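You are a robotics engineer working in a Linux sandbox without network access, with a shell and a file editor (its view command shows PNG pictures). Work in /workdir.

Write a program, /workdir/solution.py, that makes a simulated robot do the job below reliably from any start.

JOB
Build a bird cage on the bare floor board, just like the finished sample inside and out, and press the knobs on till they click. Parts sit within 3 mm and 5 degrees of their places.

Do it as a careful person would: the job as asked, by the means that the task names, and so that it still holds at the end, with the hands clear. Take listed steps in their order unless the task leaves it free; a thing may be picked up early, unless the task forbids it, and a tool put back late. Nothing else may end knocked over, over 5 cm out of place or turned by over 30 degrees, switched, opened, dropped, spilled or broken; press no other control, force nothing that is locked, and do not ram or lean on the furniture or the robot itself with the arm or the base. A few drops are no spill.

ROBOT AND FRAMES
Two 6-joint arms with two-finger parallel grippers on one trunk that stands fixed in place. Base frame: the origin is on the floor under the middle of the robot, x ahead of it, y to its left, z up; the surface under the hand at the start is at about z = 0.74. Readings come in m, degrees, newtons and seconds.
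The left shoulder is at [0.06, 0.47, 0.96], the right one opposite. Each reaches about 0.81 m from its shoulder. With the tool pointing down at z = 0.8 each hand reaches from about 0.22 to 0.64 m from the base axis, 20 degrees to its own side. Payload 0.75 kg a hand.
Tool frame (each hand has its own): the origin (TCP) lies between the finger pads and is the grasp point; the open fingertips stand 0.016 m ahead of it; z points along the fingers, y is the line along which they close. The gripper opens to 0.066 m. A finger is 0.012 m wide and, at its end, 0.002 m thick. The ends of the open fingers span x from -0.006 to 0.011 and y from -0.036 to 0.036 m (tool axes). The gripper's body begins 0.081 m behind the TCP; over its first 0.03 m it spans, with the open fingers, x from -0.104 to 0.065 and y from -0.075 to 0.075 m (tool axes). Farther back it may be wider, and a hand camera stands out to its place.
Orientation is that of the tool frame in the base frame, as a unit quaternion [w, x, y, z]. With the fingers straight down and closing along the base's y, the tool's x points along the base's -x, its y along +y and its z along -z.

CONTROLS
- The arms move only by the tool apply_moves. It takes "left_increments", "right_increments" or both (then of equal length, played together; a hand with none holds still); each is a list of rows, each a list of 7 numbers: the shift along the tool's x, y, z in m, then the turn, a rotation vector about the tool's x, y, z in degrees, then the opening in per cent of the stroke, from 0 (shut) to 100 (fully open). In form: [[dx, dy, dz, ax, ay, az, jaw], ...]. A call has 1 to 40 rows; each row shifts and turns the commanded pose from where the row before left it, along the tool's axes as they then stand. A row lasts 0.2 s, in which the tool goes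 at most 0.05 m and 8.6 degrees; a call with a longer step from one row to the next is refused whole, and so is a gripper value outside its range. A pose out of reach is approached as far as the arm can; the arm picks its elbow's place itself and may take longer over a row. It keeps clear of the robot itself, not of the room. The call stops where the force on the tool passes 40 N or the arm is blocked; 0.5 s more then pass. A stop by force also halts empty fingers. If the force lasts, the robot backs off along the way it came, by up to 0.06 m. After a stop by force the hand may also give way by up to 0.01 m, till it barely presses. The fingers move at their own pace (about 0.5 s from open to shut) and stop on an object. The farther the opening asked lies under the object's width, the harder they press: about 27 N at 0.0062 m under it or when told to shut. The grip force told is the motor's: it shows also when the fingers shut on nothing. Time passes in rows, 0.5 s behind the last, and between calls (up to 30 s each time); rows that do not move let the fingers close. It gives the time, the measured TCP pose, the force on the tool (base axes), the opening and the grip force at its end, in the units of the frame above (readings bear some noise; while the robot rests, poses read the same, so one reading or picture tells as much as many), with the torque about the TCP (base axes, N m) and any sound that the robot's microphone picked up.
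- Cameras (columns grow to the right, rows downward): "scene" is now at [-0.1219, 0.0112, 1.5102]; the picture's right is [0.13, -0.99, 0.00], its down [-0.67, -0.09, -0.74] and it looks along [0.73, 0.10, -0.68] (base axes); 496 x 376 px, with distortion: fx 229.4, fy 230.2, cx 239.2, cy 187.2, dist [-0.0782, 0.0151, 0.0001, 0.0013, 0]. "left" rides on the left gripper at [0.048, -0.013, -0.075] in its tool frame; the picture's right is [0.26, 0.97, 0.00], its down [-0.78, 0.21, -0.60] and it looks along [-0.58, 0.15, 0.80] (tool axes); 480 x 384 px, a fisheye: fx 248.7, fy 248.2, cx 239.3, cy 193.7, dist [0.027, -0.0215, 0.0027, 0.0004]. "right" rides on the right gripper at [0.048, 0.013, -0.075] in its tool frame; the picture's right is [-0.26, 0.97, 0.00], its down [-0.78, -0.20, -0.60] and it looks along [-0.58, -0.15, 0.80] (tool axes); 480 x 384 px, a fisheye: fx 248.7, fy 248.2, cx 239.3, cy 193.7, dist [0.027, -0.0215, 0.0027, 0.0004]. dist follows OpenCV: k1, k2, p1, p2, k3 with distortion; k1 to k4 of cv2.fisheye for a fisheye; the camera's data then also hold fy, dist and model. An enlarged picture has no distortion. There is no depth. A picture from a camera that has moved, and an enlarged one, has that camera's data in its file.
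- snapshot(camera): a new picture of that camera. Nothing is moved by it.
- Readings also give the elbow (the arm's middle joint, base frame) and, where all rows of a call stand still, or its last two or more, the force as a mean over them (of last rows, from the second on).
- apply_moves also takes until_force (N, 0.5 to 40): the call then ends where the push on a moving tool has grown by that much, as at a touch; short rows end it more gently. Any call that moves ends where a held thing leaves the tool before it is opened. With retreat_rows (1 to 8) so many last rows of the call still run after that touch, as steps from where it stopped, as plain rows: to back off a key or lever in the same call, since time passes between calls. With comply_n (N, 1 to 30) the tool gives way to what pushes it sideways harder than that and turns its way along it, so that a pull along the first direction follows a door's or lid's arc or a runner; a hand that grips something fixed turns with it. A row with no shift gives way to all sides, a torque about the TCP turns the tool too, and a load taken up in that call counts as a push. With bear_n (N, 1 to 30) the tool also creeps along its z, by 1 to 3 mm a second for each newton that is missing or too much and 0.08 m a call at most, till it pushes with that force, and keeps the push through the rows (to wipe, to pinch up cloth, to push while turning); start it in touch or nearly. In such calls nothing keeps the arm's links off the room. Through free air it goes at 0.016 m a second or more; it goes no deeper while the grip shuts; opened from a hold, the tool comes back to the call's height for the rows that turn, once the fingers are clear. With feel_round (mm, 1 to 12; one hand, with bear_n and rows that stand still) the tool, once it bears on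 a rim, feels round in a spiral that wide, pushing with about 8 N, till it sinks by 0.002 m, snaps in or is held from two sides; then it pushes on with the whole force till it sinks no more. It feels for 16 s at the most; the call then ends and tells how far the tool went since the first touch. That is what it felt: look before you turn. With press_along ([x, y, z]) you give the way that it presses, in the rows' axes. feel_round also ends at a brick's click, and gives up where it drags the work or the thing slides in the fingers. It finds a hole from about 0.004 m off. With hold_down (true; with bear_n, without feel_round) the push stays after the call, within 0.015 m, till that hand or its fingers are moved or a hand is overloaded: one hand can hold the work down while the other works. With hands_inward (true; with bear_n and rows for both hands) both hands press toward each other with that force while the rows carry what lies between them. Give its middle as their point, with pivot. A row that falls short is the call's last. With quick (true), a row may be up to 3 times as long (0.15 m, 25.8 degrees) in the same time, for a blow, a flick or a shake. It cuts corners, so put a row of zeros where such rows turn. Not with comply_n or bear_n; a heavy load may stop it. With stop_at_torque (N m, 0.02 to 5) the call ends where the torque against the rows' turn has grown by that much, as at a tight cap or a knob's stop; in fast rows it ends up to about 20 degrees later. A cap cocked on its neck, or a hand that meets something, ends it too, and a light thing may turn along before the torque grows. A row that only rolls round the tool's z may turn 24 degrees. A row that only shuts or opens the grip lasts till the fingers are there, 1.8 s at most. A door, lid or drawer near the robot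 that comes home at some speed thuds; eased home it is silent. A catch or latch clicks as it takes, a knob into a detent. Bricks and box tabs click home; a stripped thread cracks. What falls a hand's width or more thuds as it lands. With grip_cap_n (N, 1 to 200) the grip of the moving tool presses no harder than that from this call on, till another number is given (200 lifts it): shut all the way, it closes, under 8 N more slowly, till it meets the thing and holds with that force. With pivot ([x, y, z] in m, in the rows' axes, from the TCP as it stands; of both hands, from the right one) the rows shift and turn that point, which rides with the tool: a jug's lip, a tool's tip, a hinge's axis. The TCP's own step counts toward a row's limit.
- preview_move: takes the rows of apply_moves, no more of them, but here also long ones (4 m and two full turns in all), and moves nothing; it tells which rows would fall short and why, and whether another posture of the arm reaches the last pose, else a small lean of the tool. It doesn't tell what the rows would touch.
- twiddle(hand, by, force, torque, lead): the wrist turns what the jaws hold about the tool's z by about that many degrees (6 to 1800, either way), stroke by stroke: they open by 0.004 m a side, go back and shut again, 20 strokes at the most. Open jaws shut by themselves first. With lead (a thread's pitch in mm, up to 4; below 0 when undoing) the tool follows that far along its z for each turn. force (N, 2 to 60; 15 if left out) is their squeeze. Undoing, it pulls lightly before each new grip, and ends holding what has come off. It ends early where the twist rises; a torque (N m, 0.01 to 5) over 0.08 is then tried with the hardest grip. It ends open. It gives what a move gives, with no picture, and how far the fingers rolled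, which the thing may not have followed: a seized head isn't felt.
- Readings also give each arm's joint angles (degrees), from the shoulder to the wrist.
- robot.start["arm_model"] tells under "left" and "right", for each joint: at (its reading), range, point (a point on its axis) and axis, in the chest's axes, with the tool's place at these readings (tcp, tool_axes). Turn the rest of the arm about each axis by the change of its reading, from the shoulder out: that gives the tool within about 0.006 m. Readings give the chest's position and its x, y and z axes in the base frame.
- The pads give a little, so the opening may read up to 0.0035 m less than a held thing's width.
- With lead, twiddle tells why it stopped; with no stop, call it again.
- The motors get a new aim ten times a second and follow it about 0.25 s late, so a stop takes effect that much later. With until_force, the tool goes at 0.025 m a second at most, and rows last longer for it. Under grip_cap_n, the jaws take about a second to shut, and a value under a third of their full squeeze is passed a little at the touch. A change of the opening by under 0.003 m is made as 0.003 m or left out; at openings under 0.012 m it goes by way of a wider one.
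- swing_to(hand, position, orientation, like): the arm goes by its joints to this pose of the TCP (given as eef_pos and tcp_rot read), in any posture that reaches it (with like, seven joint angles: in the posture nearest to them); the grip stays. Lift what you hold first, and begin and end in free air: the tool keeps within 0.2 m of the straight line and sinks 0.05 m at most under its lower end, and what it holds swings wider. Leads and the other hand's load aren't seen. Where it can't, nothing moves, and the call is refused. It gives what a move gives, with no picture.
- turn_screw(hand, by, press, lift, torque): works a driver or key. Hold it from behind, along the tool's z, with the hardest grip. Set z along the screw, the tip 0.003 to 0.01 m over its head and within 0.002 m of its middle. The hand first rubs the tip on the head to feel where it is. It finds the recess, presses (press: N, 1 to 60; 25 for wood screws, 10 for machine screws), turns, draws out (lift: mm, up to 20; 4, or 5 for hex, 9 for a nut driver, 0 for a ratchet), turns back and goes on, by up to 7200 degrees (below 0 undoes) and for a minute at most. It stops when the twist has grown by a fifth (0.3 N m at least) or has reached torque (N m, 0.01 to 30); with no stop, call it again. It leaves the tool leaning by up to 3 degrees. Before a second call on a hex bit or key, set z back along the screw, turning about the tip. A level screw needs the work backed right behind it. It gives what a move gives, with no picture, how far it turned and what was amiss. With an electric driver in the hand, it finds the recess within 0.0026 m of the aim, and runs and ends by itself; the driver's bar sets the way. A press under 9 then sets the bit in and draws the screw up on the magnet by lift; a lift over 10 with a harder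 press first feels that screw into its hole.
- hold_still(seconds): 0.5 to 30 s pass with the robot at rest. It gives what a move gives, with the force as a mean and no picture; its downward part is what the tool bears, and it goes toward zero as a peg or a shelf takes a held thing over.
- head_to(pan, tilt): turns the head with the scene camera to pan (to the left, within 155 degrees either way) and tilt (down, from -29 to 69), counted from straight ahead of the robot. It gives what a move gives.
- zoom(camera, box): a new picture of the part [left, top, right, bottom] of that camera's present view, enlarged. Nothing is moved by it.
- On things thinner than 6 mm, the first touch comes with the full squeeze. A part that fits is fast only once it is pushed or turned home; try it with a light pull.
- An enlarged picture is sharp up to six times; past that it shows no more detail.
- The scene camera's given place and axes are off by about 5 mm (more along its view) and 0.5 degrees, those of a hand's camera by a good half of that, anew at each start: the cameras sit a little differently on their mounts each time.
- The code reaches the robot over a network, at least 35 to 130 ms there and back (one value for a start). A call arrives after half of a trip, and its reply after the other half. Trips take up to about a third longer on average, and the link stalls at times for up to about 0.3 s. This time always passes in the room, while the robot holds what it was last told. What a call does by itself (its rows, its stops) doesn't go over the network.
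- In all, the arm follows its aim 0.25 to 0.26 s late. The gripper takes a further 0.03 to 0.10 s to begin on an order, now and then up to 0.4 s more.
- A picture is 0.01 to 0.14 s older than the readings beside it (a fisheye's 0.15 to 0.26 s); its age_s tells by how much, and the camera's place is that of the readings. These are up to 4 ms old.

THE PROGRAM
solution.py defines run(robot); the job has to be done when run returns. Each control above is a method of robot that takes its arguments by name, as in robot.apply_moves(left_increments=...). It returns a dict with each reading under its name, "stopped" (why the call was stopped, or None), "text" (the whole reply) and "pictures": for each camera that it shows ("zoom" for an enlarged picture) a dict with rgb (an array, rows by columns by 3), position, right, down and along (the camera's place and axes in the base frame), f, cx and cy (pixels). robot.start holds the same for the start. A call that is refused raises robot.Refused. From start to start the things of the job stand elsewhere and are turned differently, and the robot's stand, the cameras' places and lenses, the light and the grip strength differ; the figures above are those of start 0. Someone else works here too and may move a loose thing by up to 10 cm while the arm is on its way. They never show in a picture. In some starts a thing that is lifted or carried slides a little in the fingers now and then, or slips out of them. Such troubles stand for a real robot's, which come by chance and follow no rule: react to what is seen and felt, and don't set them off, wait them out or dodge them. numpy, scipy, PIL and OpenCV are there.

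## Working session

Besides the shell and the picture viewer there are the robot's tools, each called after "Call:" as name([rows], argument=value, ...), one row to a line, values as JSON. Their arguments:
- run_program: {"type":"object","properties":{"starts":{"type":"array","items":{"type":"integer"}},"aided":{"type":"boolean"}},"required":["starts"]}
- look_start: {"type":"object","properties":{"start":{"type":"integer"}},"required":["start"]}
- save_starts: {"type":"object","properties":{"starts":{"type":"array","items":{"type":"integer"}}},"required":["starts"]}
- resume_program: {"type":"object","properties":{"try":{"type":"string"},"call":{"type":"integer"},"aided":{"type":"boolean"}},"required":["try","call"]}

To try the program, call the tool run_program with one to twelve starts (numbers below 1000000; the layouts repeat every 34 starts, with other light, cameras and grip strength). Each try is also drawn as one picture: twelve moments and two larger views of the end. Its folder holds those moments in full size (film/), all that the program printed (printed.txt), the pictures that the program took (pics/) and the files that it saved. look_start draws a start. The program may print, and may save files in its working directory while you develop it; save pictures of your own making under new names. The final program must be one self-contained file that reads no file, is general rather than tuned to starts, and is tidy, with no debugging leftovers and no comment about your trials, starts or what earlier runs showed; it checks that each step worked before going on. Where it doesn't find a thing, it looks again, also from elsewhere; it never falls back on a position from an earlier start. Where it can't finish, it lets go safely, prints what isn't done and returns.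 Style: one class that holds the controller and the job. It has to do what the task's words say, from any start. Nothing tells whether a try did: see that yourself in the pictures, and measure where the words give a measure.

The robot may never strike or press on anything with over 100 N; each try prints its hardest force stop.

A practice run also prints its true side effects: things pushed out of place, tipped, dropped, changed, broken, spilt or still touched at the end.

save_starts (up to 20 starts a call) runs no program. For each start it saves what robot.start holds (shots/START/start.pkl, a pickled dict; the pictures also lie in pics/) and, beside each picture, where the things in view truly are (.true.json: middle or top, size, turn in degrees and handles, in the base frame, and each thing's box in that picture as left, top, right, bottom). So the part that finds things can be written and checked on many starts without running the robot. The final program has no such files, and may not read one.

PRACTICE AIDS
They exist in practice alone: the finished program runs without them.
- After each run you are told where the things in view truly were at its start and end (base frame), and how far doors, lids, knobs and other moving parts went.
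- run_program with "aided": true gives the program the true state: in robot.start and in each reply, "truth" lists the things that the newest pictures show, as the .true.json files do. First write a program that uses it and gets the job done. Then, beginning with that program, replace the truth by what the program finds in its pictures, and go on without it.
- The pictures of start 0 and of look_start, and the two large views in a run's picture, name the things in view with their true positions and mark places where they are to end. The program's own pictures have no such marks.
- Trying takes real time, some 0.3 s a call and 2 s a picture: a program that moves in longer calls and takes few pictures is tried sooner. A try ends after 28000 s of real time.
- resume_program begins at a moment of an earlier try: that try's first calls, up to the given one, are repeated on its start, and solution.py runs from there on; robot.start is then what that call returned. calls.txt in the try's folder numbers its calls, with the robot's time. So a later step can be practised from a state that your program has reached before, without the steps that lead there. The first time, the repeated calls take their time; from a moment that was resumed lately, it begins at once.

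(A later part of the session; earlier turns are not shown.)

```bash
cd /workdir && cat src/f_look.py
```

```text
    # ------------------------------------------------------------ looking

    def scenery(self):
        return self.things + self.arms[0].body + self.arms[1].body

    @staticmethod
    def view_of(camera, lens):
        view = SimpleNamespace(lens=lens, camera=camera, rgb=lens["rgb"].astype(np.float32))
        tint = colour_cast(view) if len(camera.tints) < 9 else None
        if tint is not None:
            camera.tints.append(tint)
            camera.tint = np.median(camera.tints, 0)
        return view

    def picture(self, camera, points=None, margin=0.02):
        """A new view, enlarged round the points where that gains something."""
        whole = SimpleNamespace(lens=camera.lens, camera=camera)
        size, half = np.array(camera.lens["rgb"].shape[1::-1]), np.inf
        if points is not None:
            uv = np.clip(pixels(whole, points), 0, size)
            scale = camera.lens["f"] / length(np.mean(points, 0) - world(camera)[:3, 3])
            half = max(np.ptp(uv, axis=0).max() / 2 + margin * scale, 0.045 * scale, 40)
        if half < 135:
            middle = np.clip((uv.min(0) + uv.max(0)) / 2, half, size - half)
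            box = np.r_[middle - half, middle + half].astype(int).tolist()
            lens = self.call("zoom", camera=camera.name, box=box)["pictures"]["zoom"]
        else:
            lens = self.call("snapshot", camera=camera.name)["pictures"][camera.name]
        for arm in self.arms:
            if arm.camera is camera:
                self.refine_joints(arm, lens_pose(lens) @ inv(arm.bracket), 0.02)
        return self.view_of(camera, lens)

    def shows(self, camera, points, but=()):
        """Which of the points a camera sees, through the given things if need be."""
        whole = SimpleNamespace(lens=camera.lens, camera=camera, rgb=camera.lens["rgb"])
        eye = world(camera)[:3, 3]
        depth = cast([thing for thing in self.scenery() if thing not in but], eye, unit(points - eye)).depth
        return in_picture(whole, points, 15) & (depth > length(points - eye) - 0.012)

    def match(self, views, targets, least=None):
        """Fit the targets to the views; the belief stays as it was unless the first, with its riders, matches well."""
        memory = remember(self.belief)
        result = fit(self.belief, views, self.scenery(), targets)
        hits, count = tally(result, [thing for thing in targets if rides_on(thing, targets[0])])
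        result.good = hits > (least or fair_match(targets[0])) * count and result.strain < (12 if result.overall > 0.7 else 7)
        if not result.good:
            recall(self.belief, memory)
        return result

    def best_of(self, group, poses, views, place, turn, least=0.42, lead_by=0):
        """Try poses for the first of a group of things, each with so much doubt, and keep the one that fits best.

        It has to have so many more marks on edges than the least share of them; else the belief stays as it was.
        """
        lead, best, most = group[0], None, lead_by
        loosen(self.belief, lead, 0, 0)
        memory = remember(self.belief)
        for T in poses:
            put(lead, T)
            loosen(self.belief, lead, place, turn, afresh=True)
            hits, count = tally(fit(self.belief, views, self.scenery(), group), group)
            if hits - least * (count + 8) > most:
                best, most = remember(self.belief), hits - least * (count + 8)
            recall(self.belief, memory)
        if best:
            recall(self.belief, best)
        return most if best else 0

    def viewpoints(self, arm, points, distance, preference=None, but=(), keep_off=None):
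        """Joint angles, the best first, from which the hand's camera sees the points well."""
        count, middle = 3000, points.mean(0)
        turns = (about(2, self.chance.uniform(-180, 180, count)) @ about(1, self.chance.uniform(110, 175, count))
                 @ about(2, self.chance.uniform(-180, 180, count)))
        ways, ranges = turns[:, :3, 2].copy(), distance * self.chance.uniform(1, 1.5, count)
        eyes = middle - ways * ranges[:, None]
        tools = turns @ about(1, 20) @ about(0, -5 * arm.side)
        tools[:, :3, 3] = eyes - tools[:, :3, :3] @ arm.camera.local[:3, 3]
        joints = self.joints_for(arm, tools)[:, 0]
        cost = awkwardness(joints) + 0.7 * length((joints - arm.joints) * JOINT_SWEEP) + 2 * ranges / distance
        cost = np.nan_to_num(cost + (preference(ways, joints) if preference else 0), nan=np.inf, posinf=np.inf)
        order = [k for k in np.argsort(cost)[:500] if np.isfinite(cost[k])]
        obstacles = self.obstacles(arm)
        if keep_off is not None:
            obstacles = [np.concatenate(pair) for pair in zip(obstacles, keep_off)]
        order = np.array(order, int)[self.loaded_gaps(arm, joints[order], obstacles) > 0.03][:40] if order else []
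        if not len(order):
            return []
        blockers = [thing for thing in self.things + self.other(arm).body if thing not in but]
        for k in order:
            depth = cast(blockers, eyes[k], unit(points - eyes[k])).depth
            cost[k] += 5 * np.mean(depth < length(points - eyes[k]) - 0.012)
        return joints[order[np.argsort(cost[order])]]

    def go_to_see(self, arm, points, distance=0.2, **wishes):
        for joints in self.viewpoints(arm, points, distance, **wishes)[:3]:
            if self.route(arm, joints) is not None:
                self.travel(arm, joints)
                return True
        return False

    def look_closely(self, points, distance, but):
        """Bring the camera of a free hand, the nearer one if it can, to where it sees the points."""
        arms = sorted(self.arms, key=lambda arm: arm.side * points[:, 1].mean())
        return any(not arm.held and self.go_to_see(arm, points, distance, but=but) for arm in arms)

    # ------------------------------------------------------------ finding the things

    def missing(self):
        return [thing for thing in self.kit if thing.parent is None and thing not in self.things]

    def forget(self, lead):
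        self.things = [thing for thing in self.things if not rides_on(thing, lead)]
        self.stale = True

    def lose(self, part):
        """Take it that a part has left the fingers, its rack or its place, and may now lie any way."""
        attach(part, None)
        self.forget(part)
        self.fallen.append(part)
        for place in self.places:
            place.part = None if place.part is part else place.part

    def clear_of(self, lead, T, others):
        """Whether a thing could stand at this pose without going through the others."""
        return self.room(lead, T[None], boxes_of(others))[0] > -0.008

    def find(self, lead, views):
        """Look for a thing that rests on the table as usual, with those that ride on it."""
        group, known, others = self.group_of(lead), list(self.things), self.scenery()
        small = np.ptp(corners(group), axis=0).max() < 0.08
        self.things += group
        loosen(self.belief, lead, 0, 0)
        memory = remember(self.belief)
        for view in views:
            starts = about(2, self.chance.uniform(0, 360, 20000)) @ RESTS[lead.kind]
            poses = likely_poses([view], [unexplained(view, others)], group, starts, (1, 1, 0, 0, 0, 1), self.edge, self.chance)
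            poses = [T for T, _ in poses if self.clear_of(lead, T, known)] if small else [world(lead), *(T for T, _ in poses)]
            poses = [turned_round for T in poses for turned_round in spun(lead, T, 45 if lead.kind == "knob" else 180)]
            if self.best_of(group, poses, [view], *(((4, 4, 0), (0, 0, 20)) if small else ((7, 7, 0), (0, 0, 4)))):
                found = world(lead).copy()
                recall(self.belief, memory)
                put(lead, found)
                loosen(self.belief, lead, (4, 4, 0) if small else (8, 8, 0), (0, 0, 15 if small else 2), afresh=True)
                if self.match([self.picture(view.camera, corners(group))], group, 0.5).good:
                    return
        self.forget(lead)

    def guesses(self, part, views):
        """Poses in which a fallen part would explain colours in the views, on the table or on top of things."""
        starts = fallen_poses(part, 20000, self.chance)
        tops = [0, 0, 0, 0, 0.008, 0.02, 0.02] + [0.02 + ROOF_TOP * MM] * len(self.placed("roof"))
        starts[:, 2, 3] += self.chance.choice(tops, len(starts))
        likes = [unexplained(view, self.scenery()) for view in views]
        freedom = np.array([1, 1, 1, 1, 1, 1] if len(views) > 1 else [1, 1, 0.2, 0.3, 0.3, 1])
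        return likely_poses(views, likes, [part], starts, freedom, self.edge, self.chance)

    def seats_near(self, part):
        """The seats, in its rack or on the board, that a part is near to: their poses and places, the nearest first."""
        seats = [(T, place) for place in self.places if place.kind == part.kind and not place.part
                 for T in self.goals(place, world(self.board))]
        seats += [(world(part.rack) @ part.racked, None)] if part.rack in self.things else []
        offs = [difference(T, world(part)) * (1, 1, 0.3, 0.03, 0.03, 0.03) for T, _ in seats]
        return [seats[k] for k in np.argsort([length(off) for off in offs]) if length(offs[k]) < 0.04]

    def find_fallen(self, part, views):
        """Look closely for a part that may lie any way: where it was last, and where the views show its colours."""
        last, middle, small = world(part).copy(), middle_of(part), part.kind in ("knob", "cup")
        seats = [T for T, _ in self.seats_near(part)[:1]]
        under = seats or [shift(z=TABLE_Z - samples(part)[:, 2].min()) @ last]
        leads = [(T, 0.7) for T in under if T[0, 3] > self.edge(T[1, 3])]
        leads += [guess for view in views for guess in self.guesses(part, [view])]
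        leads = [(T, worth - 0.6 * length((T - last)[:2, 3])) for T, worth in leads]
        tried = []
        for rough, worth in sorted(leads, key=lambda lead: -lead[1]):
            if worth < 0.1 or len(tried) > 2 or any(length(apply(rough, middle) - spot) < 0.06 for spot in tried):
                continue
            tried.append(apply(rough, middle))
            points = samples(part, rough)
            self.look_closely(points, 0.2 if small else 0.25, [self.board])
            close = self.views_of(points, self.things, 0.1)[::-1]
            poses = [T for k in range(len(close)) for T, _ in self.guesses(part, close[k:] + close[:k])[:2 if small else 4]]
            if small and poses:
                close = self.views_of(samples(part, poses[0]), self.things, 0.04)
                stands = [np.eye(4), about(1, 180), *(about(2, np.arange(0, 360, 45)) @ about(1, 90))]
                poses = [pose(apply(T, middle)) @ stand @ pose(-middle) for T in poses for stand in stands]
            poses += [T @ askew for T in seats for askew in ill_seated(part)]
            self.things.append(part)
            if self.best_of([part], poses, close, 4, 15 if small else 4, fair_match(part) + 0.1, 25):
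                self.fallen = [other for other in self.fallen if other is not part]
                return self.count_in(part)
            self.things.remove(part)
        return None

    def count_in(self, part):
        """Take a part that is found sitting in its rack or in a free place as seated there."""
        for T, place in self.seats_near(part)[:1]:
            off = np.abs(difference(T, world(part)))
            if off[:3].max() < 0.003 and off[3:5].max() < 5 * DEG and off[5] < 16 * DEG:
                self.seat(part, self.board if place else part.rack, T)
                if place:
                    place.part = part

    def look_for_missing(self, views, whole=()):
        for lead in self.missing():
            if lead not in self.fallen and lead.kind in RESTS:
                self.find(lead, views if lead.kind in ("knob", "cup") else [*whole, *views])
        for part in self.missing():
            if part in self.parts and self.site is not None and self.board in self.things:
                self.find_fallen(part, views)

    def table_view(self, low, high):
        spots = np.array([(x, y, TABLE_Z) for x in (0.22, 0.88) for y in (low, high)])
        return self.picture(self.head, spots, 0)

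    def table_views(self):
        return [self.table_view(y - 0.2, y + 0.2) for y in (0.0, -0.36, 0.36)]

    def misplaced(self, views):
        """The large things on the table that don't show where they are believed to be."""
        out = []
        for lead in self.kit:
            if lead.parent is None and lead in self.things and lead not in [self.sample] + self.loose_and_small():
                memory = remember(self.belief)
                loosen(self.belief, lead, (1, 1, 0), (0, 0, 0.5))
                group = [thing for thing in self.group_of(lead) if thing in self.things]
                hits, count = tally(fit(self.belief, views, self.scenery(), group), group)
                recall(self.belief, memory)
                print("   audit", lead.name, round(hits / (count + 1e-9), 2), count)
                if count > 9 and hits < (0.42 if len(group) > 1 else 0.35) * count:
                    out.append(lead)
        return out

    def review(self):
        """Check that the large things are where they are believed to be, and look for whatever has gone astray."""
        if self.stale or self.misplaced(self.table_views()):
            self.gather()

    def gather(self):
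        """With the arms out of the way, look over the table for the things whose places aren't known."""
        self.park_both()
        views = self.table_views()
        for lead in self.misplaced(views):
            self.forget(lead)
        self.look_for_missing(views, [self.table_view(-0.5, 0.55)])
        self.stale = False

    def search(self):
        """Look for the missing things with the hands' cameras, at the spots that the head doesn't see."""
        spots = np.array([(x, y, TABLE_Z + 0.01) for x in np.arange(0.27, 0.75, 0.025) for y in np.arange(-0.6, 0.6, 0.025)])
        spots = spots[least_gaps(np.array([[pose(spot)] for spot in spots]), np.zeros((1, 3)), boxes_of(self.things)) > 0.008]
        spots = spots[~self.shows(self.head, spots)]
        while len(spots) and self.missing():
            near = length(spots[:, None] - spots) < 0.09
            patch = near[near.sum(1).argmax()]
            arm = self.arms[int(spots[patch, 1].mean() < 0)]
            if self.go_to_see(arm, spots[patch], 0.22):
                patch |= self.shows(arm.camera, spots) & (length(spots - world(arm.camera)[:3, 3]) < 0.35)
                self.look_for_missing([self.picture(arm.camera)])
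            spots = spots[~patch]
        self.stale = False

    def look_round(self):
        """Place the hands' cameras by the fingers that they see, and turn the head to the table."""
        for arm in self.arms:
            self.match([self.view_of(arm.camera, arm.camera.lens)], arm.fingers)
            loosen(self.belief, arm.camera, (0.15, 0.15, 0.6), 0, world(arm.tool))
            self.swing(arm, self.parking(arm))
        self.call("head_to", pan=0, tilt=48)
        lens = self.call("snapshot", camera="scene")["pictures"]["scene"]
        self.head = self.new_camera("scene", lens)
        loosen(self.belief, self.head, (5, 5, 8), 0.5, world(self.head))
        self.edge = table_edge(self.view_of(self.head, lens))

    def calibrate(self, arm):
        """Find the joints' errors from views of the known things, taken in postures that differ much."""
        def sameness(_, joints):
            visited = [self.parking(arm)] + arm.visited
            return -np.minimum(length((joints[:, None] - visited) * (2, 1, 1, 1, 1, 0.5)).min(1), 90) / 30

        while len(arm.visited) < 4:
            if not self.go_to_see(arm, corners([self.board]), 0.28, preference=sameness):
                raise RuntimeError(f"the {arm.name} hand gets no view of the board")
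            targets = [thing for thing in self.kit if thing in self.things and thing.kind != "knob"]
            if not self.match([self.picture(arm.camera)], targets).good:
                raise RuntimeError("the board isn't where it was")
            arm.visited.append(arm.joints)
        self.park(arm)

    def seat(self, part, holder, T):
        """Take it that the part sits in its holder at this pose, but for its play."""
        part.parent = holder
        put(part, T)
        place, turn = PLAY[part.kind.split()[-1]]
        loosen(self.belief, part, place, turn, T, afresh=True)
        if holder.kind == "wall rack":
            loosen(self.belief, part, (2, 0, 0), (2, 0, 0), T)

    def views_of(self, points, but=(), margin=0.02):
        """Views from all cameras that have a fair share of the points in sight."""
        views = []
        for camera in [self.head] + [arm.camera for arm in self.arms]:
            seen = self.shows(camera, points, but)
            if seen.mean() > 0.25 and (camera is self.head or length(world(camera)[:3, 3] - points.mean(0)) < 0.42):
                views.append(self.picture(camera, points[seen], margin))
        return views
```

```bash
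cd /workdir && cat src/g_plan.py
```

```text
    # ------------------------------------------------------------ choosing grips and spots

    def stances(self, arm, places, grips, rise):
        """How awkward each grip is at each place, and the joints: backed off, at the place, half risen and risen."""
        tools = places[:, None] @ grips
        joints = self.joints_for(arm, np.stack([tools @ shift(z=-BACK_OFF), tools, shift(z=rise / 2) @ tools,
                                                shift(z=rise) @ tools], 2))
        cost = awkwardness(joints).max(-2)
        cost[np.abs(np.diff(joints, axis=-3)).max((-3, -1)) > 50] = np.inf
        return cost.min(-1), np.take_along_axis(joints, cost.argmin(-1)[..., None, None, None], -2)[..., 0, :]

    def tightness(self, arm, joints, width, opening, obstacles):
        """A cost for each stance that grows as the arm comes near to things."""
        if not len(joints):
            return np.zeros(0)
        way = np.concatenate([joints, (joints[:, :2] + joints[:, 1:3]) / 2], 1)
        widths = np.tile([opening, opening, width, width, opening, width], len(way))
        gaps = self.gaps(arm, way.reshape(-1, 6), obstacles, widths, 0.018).reshape(len(way), -1)
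        gaps = np.minimum(gaps.min(1), gaps[:, 0] / 2)
        return np.where(gaps > 0.0012, (np.maximum(0.009 - gaps, 0) / 0.005) ** 2, np.inf)

    def way_out(self, part):
        """How far a part has to rise to come clear of what it sticks in."""
        rises = np.arange(0, 0.2, 0.01)
        others = boxes_of([thing for thing in self.things if not rides_on(thing, part)])
        clear = self.room(part, np.array([shift(z=z) for z in rises]) @ world(part), others) > 0.001
        return 0 if clear[0] else rises[clear.argmax()] + 0.01

    def takes(self, arm, part, how, but=()):
        """The cost of taking a part where it is by each grip, and the stances."""
        rise = max(how.lift, self.way_out(part) if "wall" in part.kind and part.parent is None else 0)
        (cost,), (joints,) = self.stances(arm, world(part)[None], how.tools, rise)
        able, obstacles = np.isfinite(cost), self.obstacles(arm, [part, *but], other_arm=False)
        cost[able] += how.costs[able] + self.tightness(arm, joints[able], how.width, how.opening, obstacles)
        return cost + self.chance.uniform(0, min(self.setbacks, 3), len(cost)), joints  # after failures, try other grips

    def offers(self, part, how):
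        """For each arm that can take a part, or already holds it, the grips with their costs and stances."""
        for arm in self.arms:
            if arm.held is part:
                return [(arm, inv(part.local)[None], np.zeros(1), arm.joints[None])]
        found = [(arm, *self.takes(arm, part, how)) for arm in self.arms if not arm.held]
        return [(arm, how.tools[np.isfinite(cost)], cost[np.isfinite(cost)], joints[np.isfinite(cost), 0])
                for arm, cost, joints in found if np.isfinite(cost).any()]

    def plan(self, part, how, offers, goals, rise, extra=0.0, but=None, besides=()):
        """The best of the offered grips to take a part to one of the goals, each of which may cost extra."""
        best = SimpleNamespace(cost=np.inf, part=part)
        for arm, grips, taking, take in offers if len(goals) else ():
            obstacles = boxes_of([thing for thing in [*self.things, *besides] if thing not in (part, but)])
            putting, put_down = self.stances(arm, shift(z=how.drop) @ goals, grips, rise - how.drop)
            total = putting + taking + np.reshape(extra, (-1, 1))
            order = np.argsort(total, axis=None)[:min(np.isfinite(total).sum(), 1500)]
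            for first in range(0, len(order), 20):
                goal, grip = np.unravel_index(order[first:first + 20], total.shape)
                if total[goal[0], grip[0]] > best.cost:
                    break
                cost = total[goal, grip] + self.tightness(arm, put_down[goal, grip], how.width, how.width + 0.01, obstacles)
                k = cost.argmin()
                if cost[k] < best.cost:
                    best = SimpleNamespace(cost=cost[k], arm=arm, part=part, how=how, grip=grips[grip[k]],
                                           goal=goals[goal[k]], start=world(part).copy(), place=None,
                                           take=take[grip[k]], hover=put_down[goal[k], grip[k], 3])
        return best

    @staticmethod
    def goals(place, board):
        """The poses that look the same as a part in its place, on a board with the given pose."""
        return board @ place.local @ about(2, np.arange(0, 360, place.symmetry))

    def plans_for(self, part, places):
        """A plan to take the part to each of the places."""
        how, plans = HANDLING[part.kind], []
        offers = self.offers(part, how)
        for place in places:
            goals = self.goals(place, world(self.board))[:None if place.kind == part.kind else 0]
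            plans.append(self.plan(part, how, offers, goals, how.depth + how.hover, but=place.part))
            plans[-1].place = place
        return plans

    def share_out(self, parts, places):
        """The plans that bring the parts to the places at the least cost, and that cost."""
        plans = [self.plans_for(part, places) for part in parts]
        cost = np.reshape([min(plan.cost, 20) + 99 * (plan.part.kind != plan.place.kind) for row in plans for plan in row],
                          (len(parts), len(places)))
        pairs = linear_sum_assignment(cost)
        return [plans[i][j] for i, j in zip(*pairs)], cost[pairs].sum()

    @staticmethod
    @contextmanager
    def supposing(moves):
        """Suppose for a while that parts have gone to other poses."""
        before = [(part, part.local) for part, _ in moves]
        for part, T in moves:
            put(part, T)
        yield
        for part, local in before:
            part.local = local

    def first_of(self, parts, places):
        """The plan to go on with: the one after which the rest is easiest."""
        def outlook(plan):
            with self.supposing([(plan.part, plan.goal)]):
                return 1.2 * plan.cost + self.share_out([part for part in parts if part is not plan.part],
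                                                        [place for place in places if place is not plan.place])[1]

        plans = self.share_out(parts, places)[0]
        return min([plan for plan in plans if np.isfinite(plan.cost)], key=outlook, default=plans[0])

    def placing(self, arm, place, boards):
        """How awkward each grip is at a place, for each pose of the board."""
        how = HANDLING[place.kind]
        goals = [shift(z=how.drop) @ self.goals(place, board)[::max(1, 45 // place.symmetry)] for board in boards]
        return np.array([self.stances(arm, poses, how.tools, how.depth + how.hover - how.drop)[0].min(0) for poses in goals])

    def puts(self, arm, part, places):
        """The cost of putting a part in the easiest of the places by each grip."""
        how = HANDLING[part.kind]
        goals = np.concatenate([self.goals(place, world(self.board))[::max(1, 90 // place.symmetry)] for place in places])
        cost, joints = self.stances(arm, shift(z=how.drop) @ goals, how.tools, how.depth + how.hover - how.drop)
        able, obstacles = np.isfinite(cost), self.obstacles(arm, [part], other_arm=False)
        cost[able] += self.tightness(arm, joints[able], how.width, how.width + 0.01, obstacles)
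        return cost.min(0) + how.costs

    def plan_handover(self, part, places):
        """A plan for one hand to hold a part out to the other, which takes it to a place or else hands it back."""
        usual, best = HANDLING[part.kind], SimpleNamespace(cost=np.inf)
        middle = middle_of(part)
        poses = np.array([pose(self.chance.uniform((0.3, -0.15, 0.88), (0.5, 0.15, 1.15)), turn) @ pose(-middle)
                          for turn in Rotation.from_quat(self.chance.standard_normal((700, 4))).as_matrix()])
        obstacles = boxes_of([thing for thing in self.things if thing is not part])
        poses = poses[self.room(part, poses, obstacles) > 0.05]
        puts = {arm.name: self.puts(arm, part, places) for arm in self.arms}
        for how in handlings(part.kind):
            for giver, grips, taking, take in self.offers(part, how):
                taker, first = self.other(giver), np.argsort(taking)[:16]
                gaps = np.array([hand_gaps(grip, how, usual.tools, usual) for grip in grips[first]])
                pairs = (taking[first, None] + np.minimum(puts[taker.name], puts[giver.name].min() + usual.costs + 5)
                         + np.where(gaps > 0.001, ((0.02 - gaps) / 0.012) ** 2, np.inf))
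                for i, j in zip(*np.unravel_index(np.argsort(pairs, axis=None)[:40], pairs.shape)):
                    if pairs[i, j] >= best.cost:
                        break
                    both = (grips[first[i]], usual.tools[j])
                    (giving, give), (getting, get) = [self.stances(arm, poses, grip[None], 0)
                                                      for arm, grip in zip((giver, taker), both)]
                    levers = sum(length(poses[:, :2, :3] @ (grip[:3, 3] - middle)) for grip in both)
                    total = (pairs[i, j] + giving[:, 0] + getting[:, 0] + 6 * levers
                             + 0.4 * length(np.nan_to_num(give[:, 0, 1] - take[first[i]]) * JOINT_SWEEP))
                    for k in np.argsort(total)[:6]:
                        if total[k] < best.cost and self.may_meet(giver, give[k, 0], get[k, 0], usual.opening, obstacles):
                            onward = SimpleNamespace(cost=0, arm=taker, part=part, how=usual, grip=both[1], start=poses[k],
                                                     take=get[k, 0, 0])
                            best = SimpleNamespace(cost=total[k], arm=giver, part=part, how=how, grip=both[0], onward=onward,
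                                                   start=world(part).copy(), take=take[first[i]], hover=give[k, 0, 1])
        return best

    def may_meet(self, giver, give, get, opening, obstacles):
        """Whether two arms in these stances are clear of the things and, but for their fingers, of each other."""
        (ours, halves), (theirs, _) = [self.arm_boxes(arm, joints[:2], opening)
                                       for arm, joints in ((giver, give), (self.other(giver), get))]
        fingers = sum(len(finger.shape.halves) for finger in giver.fingers)
        return all(least_gaps(one, halves, obstacles).min() > 0.03
                   and least_gaps(one[:, :-fingers], halves[:-fingers], heaped(two, halves)).min() > 0.02
                   for one, two in ((ours, theirs), (theirs, ours)))

    def onward(self, kind, spots, board, handover=np.inf):
        """How awkward it is to take a part from each of the spots to a place, on a board with the given pose."""
        how, cost = HANDLING[kind], np.full(len(spots), 12.0)
        for arm in self.arms if len(spots) else ():
            placing = np.min([self.placing(arm, place, [board])[0] for place in self.places
                              if place.kind == kind and not place.part], 0) + how.costs
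            cost = np.minimum(cost, (self.stances(arm, spots, how.tools, how.lift)[0] + np.minimum(placing, handover)).min(1))
        return cost

    @staticmethod
    def room(thing, poses, obstacles):
        """The gap between a thing in each pose and some boxes."""
        return least_gaps(poses[:, None] @ thing.shape.middles, thing.shape.halves, obstacles, False, 0.12)

    def on_table(self, poses, points):
        """How far inside the table's front edge the points lie, at the least, for each pose."""
        spots = poses @ np.c_[points, np.ones(len(points))].T
        return (spots[:, 0] - self.edge(spots[:, 1])).min(1)

    def plan_aside(self, part, way=(), anyhow=False):
        """A plan to lay a part on a free spot, out of the way of the cage, from where it can go to its place."""
        spots = np.array([flat(*spot, 0, yaw) for *spot, yaw in
                          self.chance.uniform((0.27, -0.52, 0), (0.68, 0.55, 360), (2500, 3))])
        spots = spots @ (fallen_poses(part, len(spots), self.chance) if anyhow else RESTS[part.kind])
        spots[:100, :2, 3] = world(part)[:2, 3]
        room = self.room(part, spots, boxes_of([thing for thing in self.things + self.missing() if thing is not part]))
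        room = np.minimum(room, self.room(part, spots, swept(self.board, [self.site])) - 0.04)
        room = np.minimum(room, self.room(part, spots, way)) if len(way) else room
        inside = self.on_table(spots, corners([frame("", kind=part.kind)]))
        good = np.flatnonzero((room > 0.018) & (inside > 0.02))[:300]
        extra = (self.onward(part.kind, spots[good], self.site) + (np.maximum(0.08 - room[good], 0) / 0.04) ** 2
                 + np.maximum(0.05 - inside[good], 0) / 0.03 + 2 * length(spots[good, :2, 3] - world(part)[:2, 3]))
        if anyhow:
            extra = 100 * (spots[good, 2, :3] @ middle_of(part) + spots[good, 2, 3])
        if part.kind == "knob" and not lies(part):
            spots = spots @ about(2, self.chance.choice(range(0, 360, 45), len(spots)))  # any side may come to lie on top
        cage = [frame("cage", self.site, kind="cage")] * (part.kind == "knob" and not anyhow)  # it stands by then
        return cheapest(self.plan(part, how, self.offers(part, how), spots[good], how.lift, extra, besides=cage)
                        for how in handlings(part.kind))

    def hardship(self, knob, moves):
        """How hard a knob is to take after parts have gone to other poses."""
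        with self.supposing(moves):
            return min(self.takes(arm, knob, how)[0].min() for arm in self.arms for how in handlings("knob"))

    def plan_clearing(self):
        """A plan to lay aside a knob that the cage would hem in; None if there is nothing to gain."""
        parts, places = [sorted((thing for thing in group if thing.kind != "knob"), key=lambda thing: thing.kind)
                         for group in (self.parts, self.places)]
        built = [(part, world(place)) for part, place in zip(parts, places)]
        for knob in self.loose_and_small():
            later = self.hardship(knob, built) if knob.kind == "knob" else 0
            if later > 2 and later > self.hardship(knob, []) + 0.3:
                plan = self.plan_aside(knob)
                if np.isfinite(plan.cost) and self.hardship(knob, built + [(knob, plan.goal)]) + 0.7 < later:
                    return plan
        return None

    def loose_and_small(self):
        return [part for part in self.parts if part in self.things and part.parent is None and part.kind in ("knob", "cup")]

    def sweep(self, thing, goal, how=None):
        """Poses along which a thing can be dragged to a goal, the small things in that way, and a cost."""
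        small, start = self.loose_and_small(), world(thing)
        large = boxes_of([other for other in self.things if other not in small and not rides_on(other, thing)])
        twist, count = difference(goal, start), 60
        vias = twist * self.chance.uniform(0, 1, (count, 2))[:, [0, 0, 0, 1, 1, 1]]
        vias[:, :2] += self.chance.normal(0, 0.045, (count, 2))
        vias[0] = twist / 2
        paths = np.array([[nudged(start, t) for t in np.vstack([np.linspace(0, via, 9), np.linspace(via, twist, 9)[1:]])]
                          for via in vias])
        poses = paths.reshape(-1, 4, 4)
        room = self.room(thing, poses, large).reshape(count, -1)
        hits = np.array([self.room(thing, poses, boxes_of([other])).reshape(count, -1)[:, 1:].min(1) < 0.01 for other in small])
        cost = (np.maximum(np.minimum(room[:, 0] - 0.002, 0.012) - room.min(1), 0) / 0.003 + np.sum(hits, 0)
                + 3 * (length(vias[:, :2]) + length(vias[:, :2] - twist[:2])))
        cost += 100 * np.maximum(0.06 - self.on_table(poses, np.zeros((1, 3))).reshape(count, -1).min(1), 0)
        if how:
            awkward = np.min([(self.stances(arm, poses, how.tools, how.lift)[0] + how.costs).min(1) for arm in self.arms], 0)
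            cost += 0.5 * np.minimum(awkward, 8).reshape(count, -1).max(1)
        k = cost.argmin()
        return SimpleNamespace(path=paths[k], cost=cost[k], in_way=[other for other, hit in zip(small, hits) if hit[k]])

    def best_site(self, thing, poses, cost):
        """Of the poses with their costs, the best one to drag a thing to."""
        cost = cost + 0.6 * sum(self.room(thing, poses, boxes_of([other])) < 0.01 for other in self.loose_and_small())
        return poses[min(np.argsort(cost)[:8], key=lambda k: cost[k] + 0.5 * self.sweep(thing, poses[k]).cost)]

    def free_sites(self, thing, poses, feet):
        """Those of the poses in which a thing is clear of the other large things, with its feet on the table."""
        small = self.loose_and_small()
        large = boxes_of([other for other in self.things if other not in small and not rides_on(other, thing)])
        poses = poses[(self.room(thing, poses, large) > 0.02) & (self.on_table(poses, feet) > 0.006)]
        if not len(poses):
            raise RuntimeError(f"there is no room for the {thing.name} within reach")
        return poses

    def building_site(self):
        """A pose of the board in which the arms reach all its places."""
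        boards = np.array([flat(x, y, 0, yaw) @ RESTS["board"] for x in np.arange(0.36, 0.5, 0.02)
                           for y in np.arange(-0.1, 0.19, 0.025) for yaw in range(0, 360, 15)])
        boards = self.free_sites(self.board, boards, FEET)
        boards = boards[np.argsort(boards[:, 0, 3] + 0.3 * np.abs(boards[:, 1, 3] - 0.04))[:260]]
        cost = (0.8 + self.pulls ** 2 / 6) * length(rotvec(boards @ inv(world(self.board))))
        for kind in sorted({place.kind for place in self.places}):
            how, parts = HANDLING[kind], [part for part in self.parts if part.kind == kind and part in self.things]
            # Taking a part is counted no dearer than laying it aside first.
            taking = [np.min([how.costs + 4] + [self.takes(arm, part, how, self.parts)[0] for part in parts], 0)
                      for arm in self.arms]
            for place in self.places:
                if place.kind == kind and kind != "cup":
                    cost += np.minimum(15, np.min([(self.placing(arm, place, boards) + grips).min(1)
                                                   for arm, grips in zip(self.arms, taking)], 0))
        return self.best_site(self.board, boards, cost)

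    def rack_site(self, part):
        """A pose of its rack from which a part can go to its place more easily; None if there is none."""
        rack, spread = part.parent, np.array([0.04, 0.04, 0, 0, 0, 15 * DEG])
        racks = np.array([nudged(world(rack), twist) for twist in self.chance.standard_normal((400, 6)) * spread])
        racks = self.free_sites(rack, racks, corners([frame("", kind=rack.kind)]) * 0.7)
        away = np.array([self.displacement(T, rack.home) for T in racks])
        now, *cost = self.onward(part.kind, np.array([world(part), *racks @ part.local]), world(self.board), 4)
        return self.best_site(rack, racks, cost + away + (away > 1)) if min(cost + away) + 1.5 < now else None

    def pinch_site(self):
        """A pose to which the board can be hooked, without turning, to be pinched more easily; None if there is none."""
        how, steps = HANDLING["board"], np.arange(-0.2, 0.21, 0.02)
        boards = self.free_sites(self.board, np.array([shift(x, y) for x in steps for y in steps]) @ world(self.board), FEET)
        away, cost = length(boards[:, :2, 3] - self.site[:2, 3]), []
        for T in [world(self.board), *boards[np.argsort(away)[:80]]]:
            with self.supposing([(self.board, T)]):
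                cost.append(min(self.takes(arm, self.board, how, self.loose_and_small())[0].min() for arm in self.arms))
        if min(cost) + 2 < cost[0]:
            return self.best_site(self.board, boards[np.argsort(away)[:80]], cost[1:] + 10 * np.sort(away)[:80])
        return None

    @staticmethod
    def displacement(T, home):
        """How far a rack stands from its own pose; up to 1, it may be left so."""
        off = difference(T, home)
        return max(length(off[:3]) / 0.03, length(off[3:]) / (15 * DEG))

    def plan_pull(self, thing, how, path):
        """The arm and grip that drag a thing best, and farthest, along a path."""
        best = SimpleNamespace(cost=np.inf)
        for arm in self.arms:
            awkward, joints = self.stances(arm, path, how.tools, how.lift)
            awkward[1:][np.abs(np.diff(joints[:, :, 1], axis=0)).max(-1) > 30] = np.inf
            cost = np.maximum.accumulate(awkward) + how.costs + np.linspace(10, 0, len(path))[:, None]
            cost[:2] = np.inf
            obstacles = self.obstacles(arm, self.group_of(thing), other_arm=False)
            taking = self.takes(arm, thing, how)[0]
            for grip in np.argsort(cost.min(0) + taking)[:25]:
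                able = np.isfinite(np.maximum.accumulate(awkward[:, grip]))
                tight = np.full(len(path), np.inf)
                tight[able] = self.tightness(arm, joints[able, grip], how.width, how.width, obstacles)
                total = cost[:, grip] + np.maximum.accumulate(tight) + taking[grip]
                if total.min() < best.cost:
                    best = SimpleNamespace(cost=total.min(), arm=arm, part=thing, how=how, grip=how.tools[grip],
                                           start=path[0], take=joints[0, grip, 0], path=path[1:total.argmin() + 1])
        return best
```

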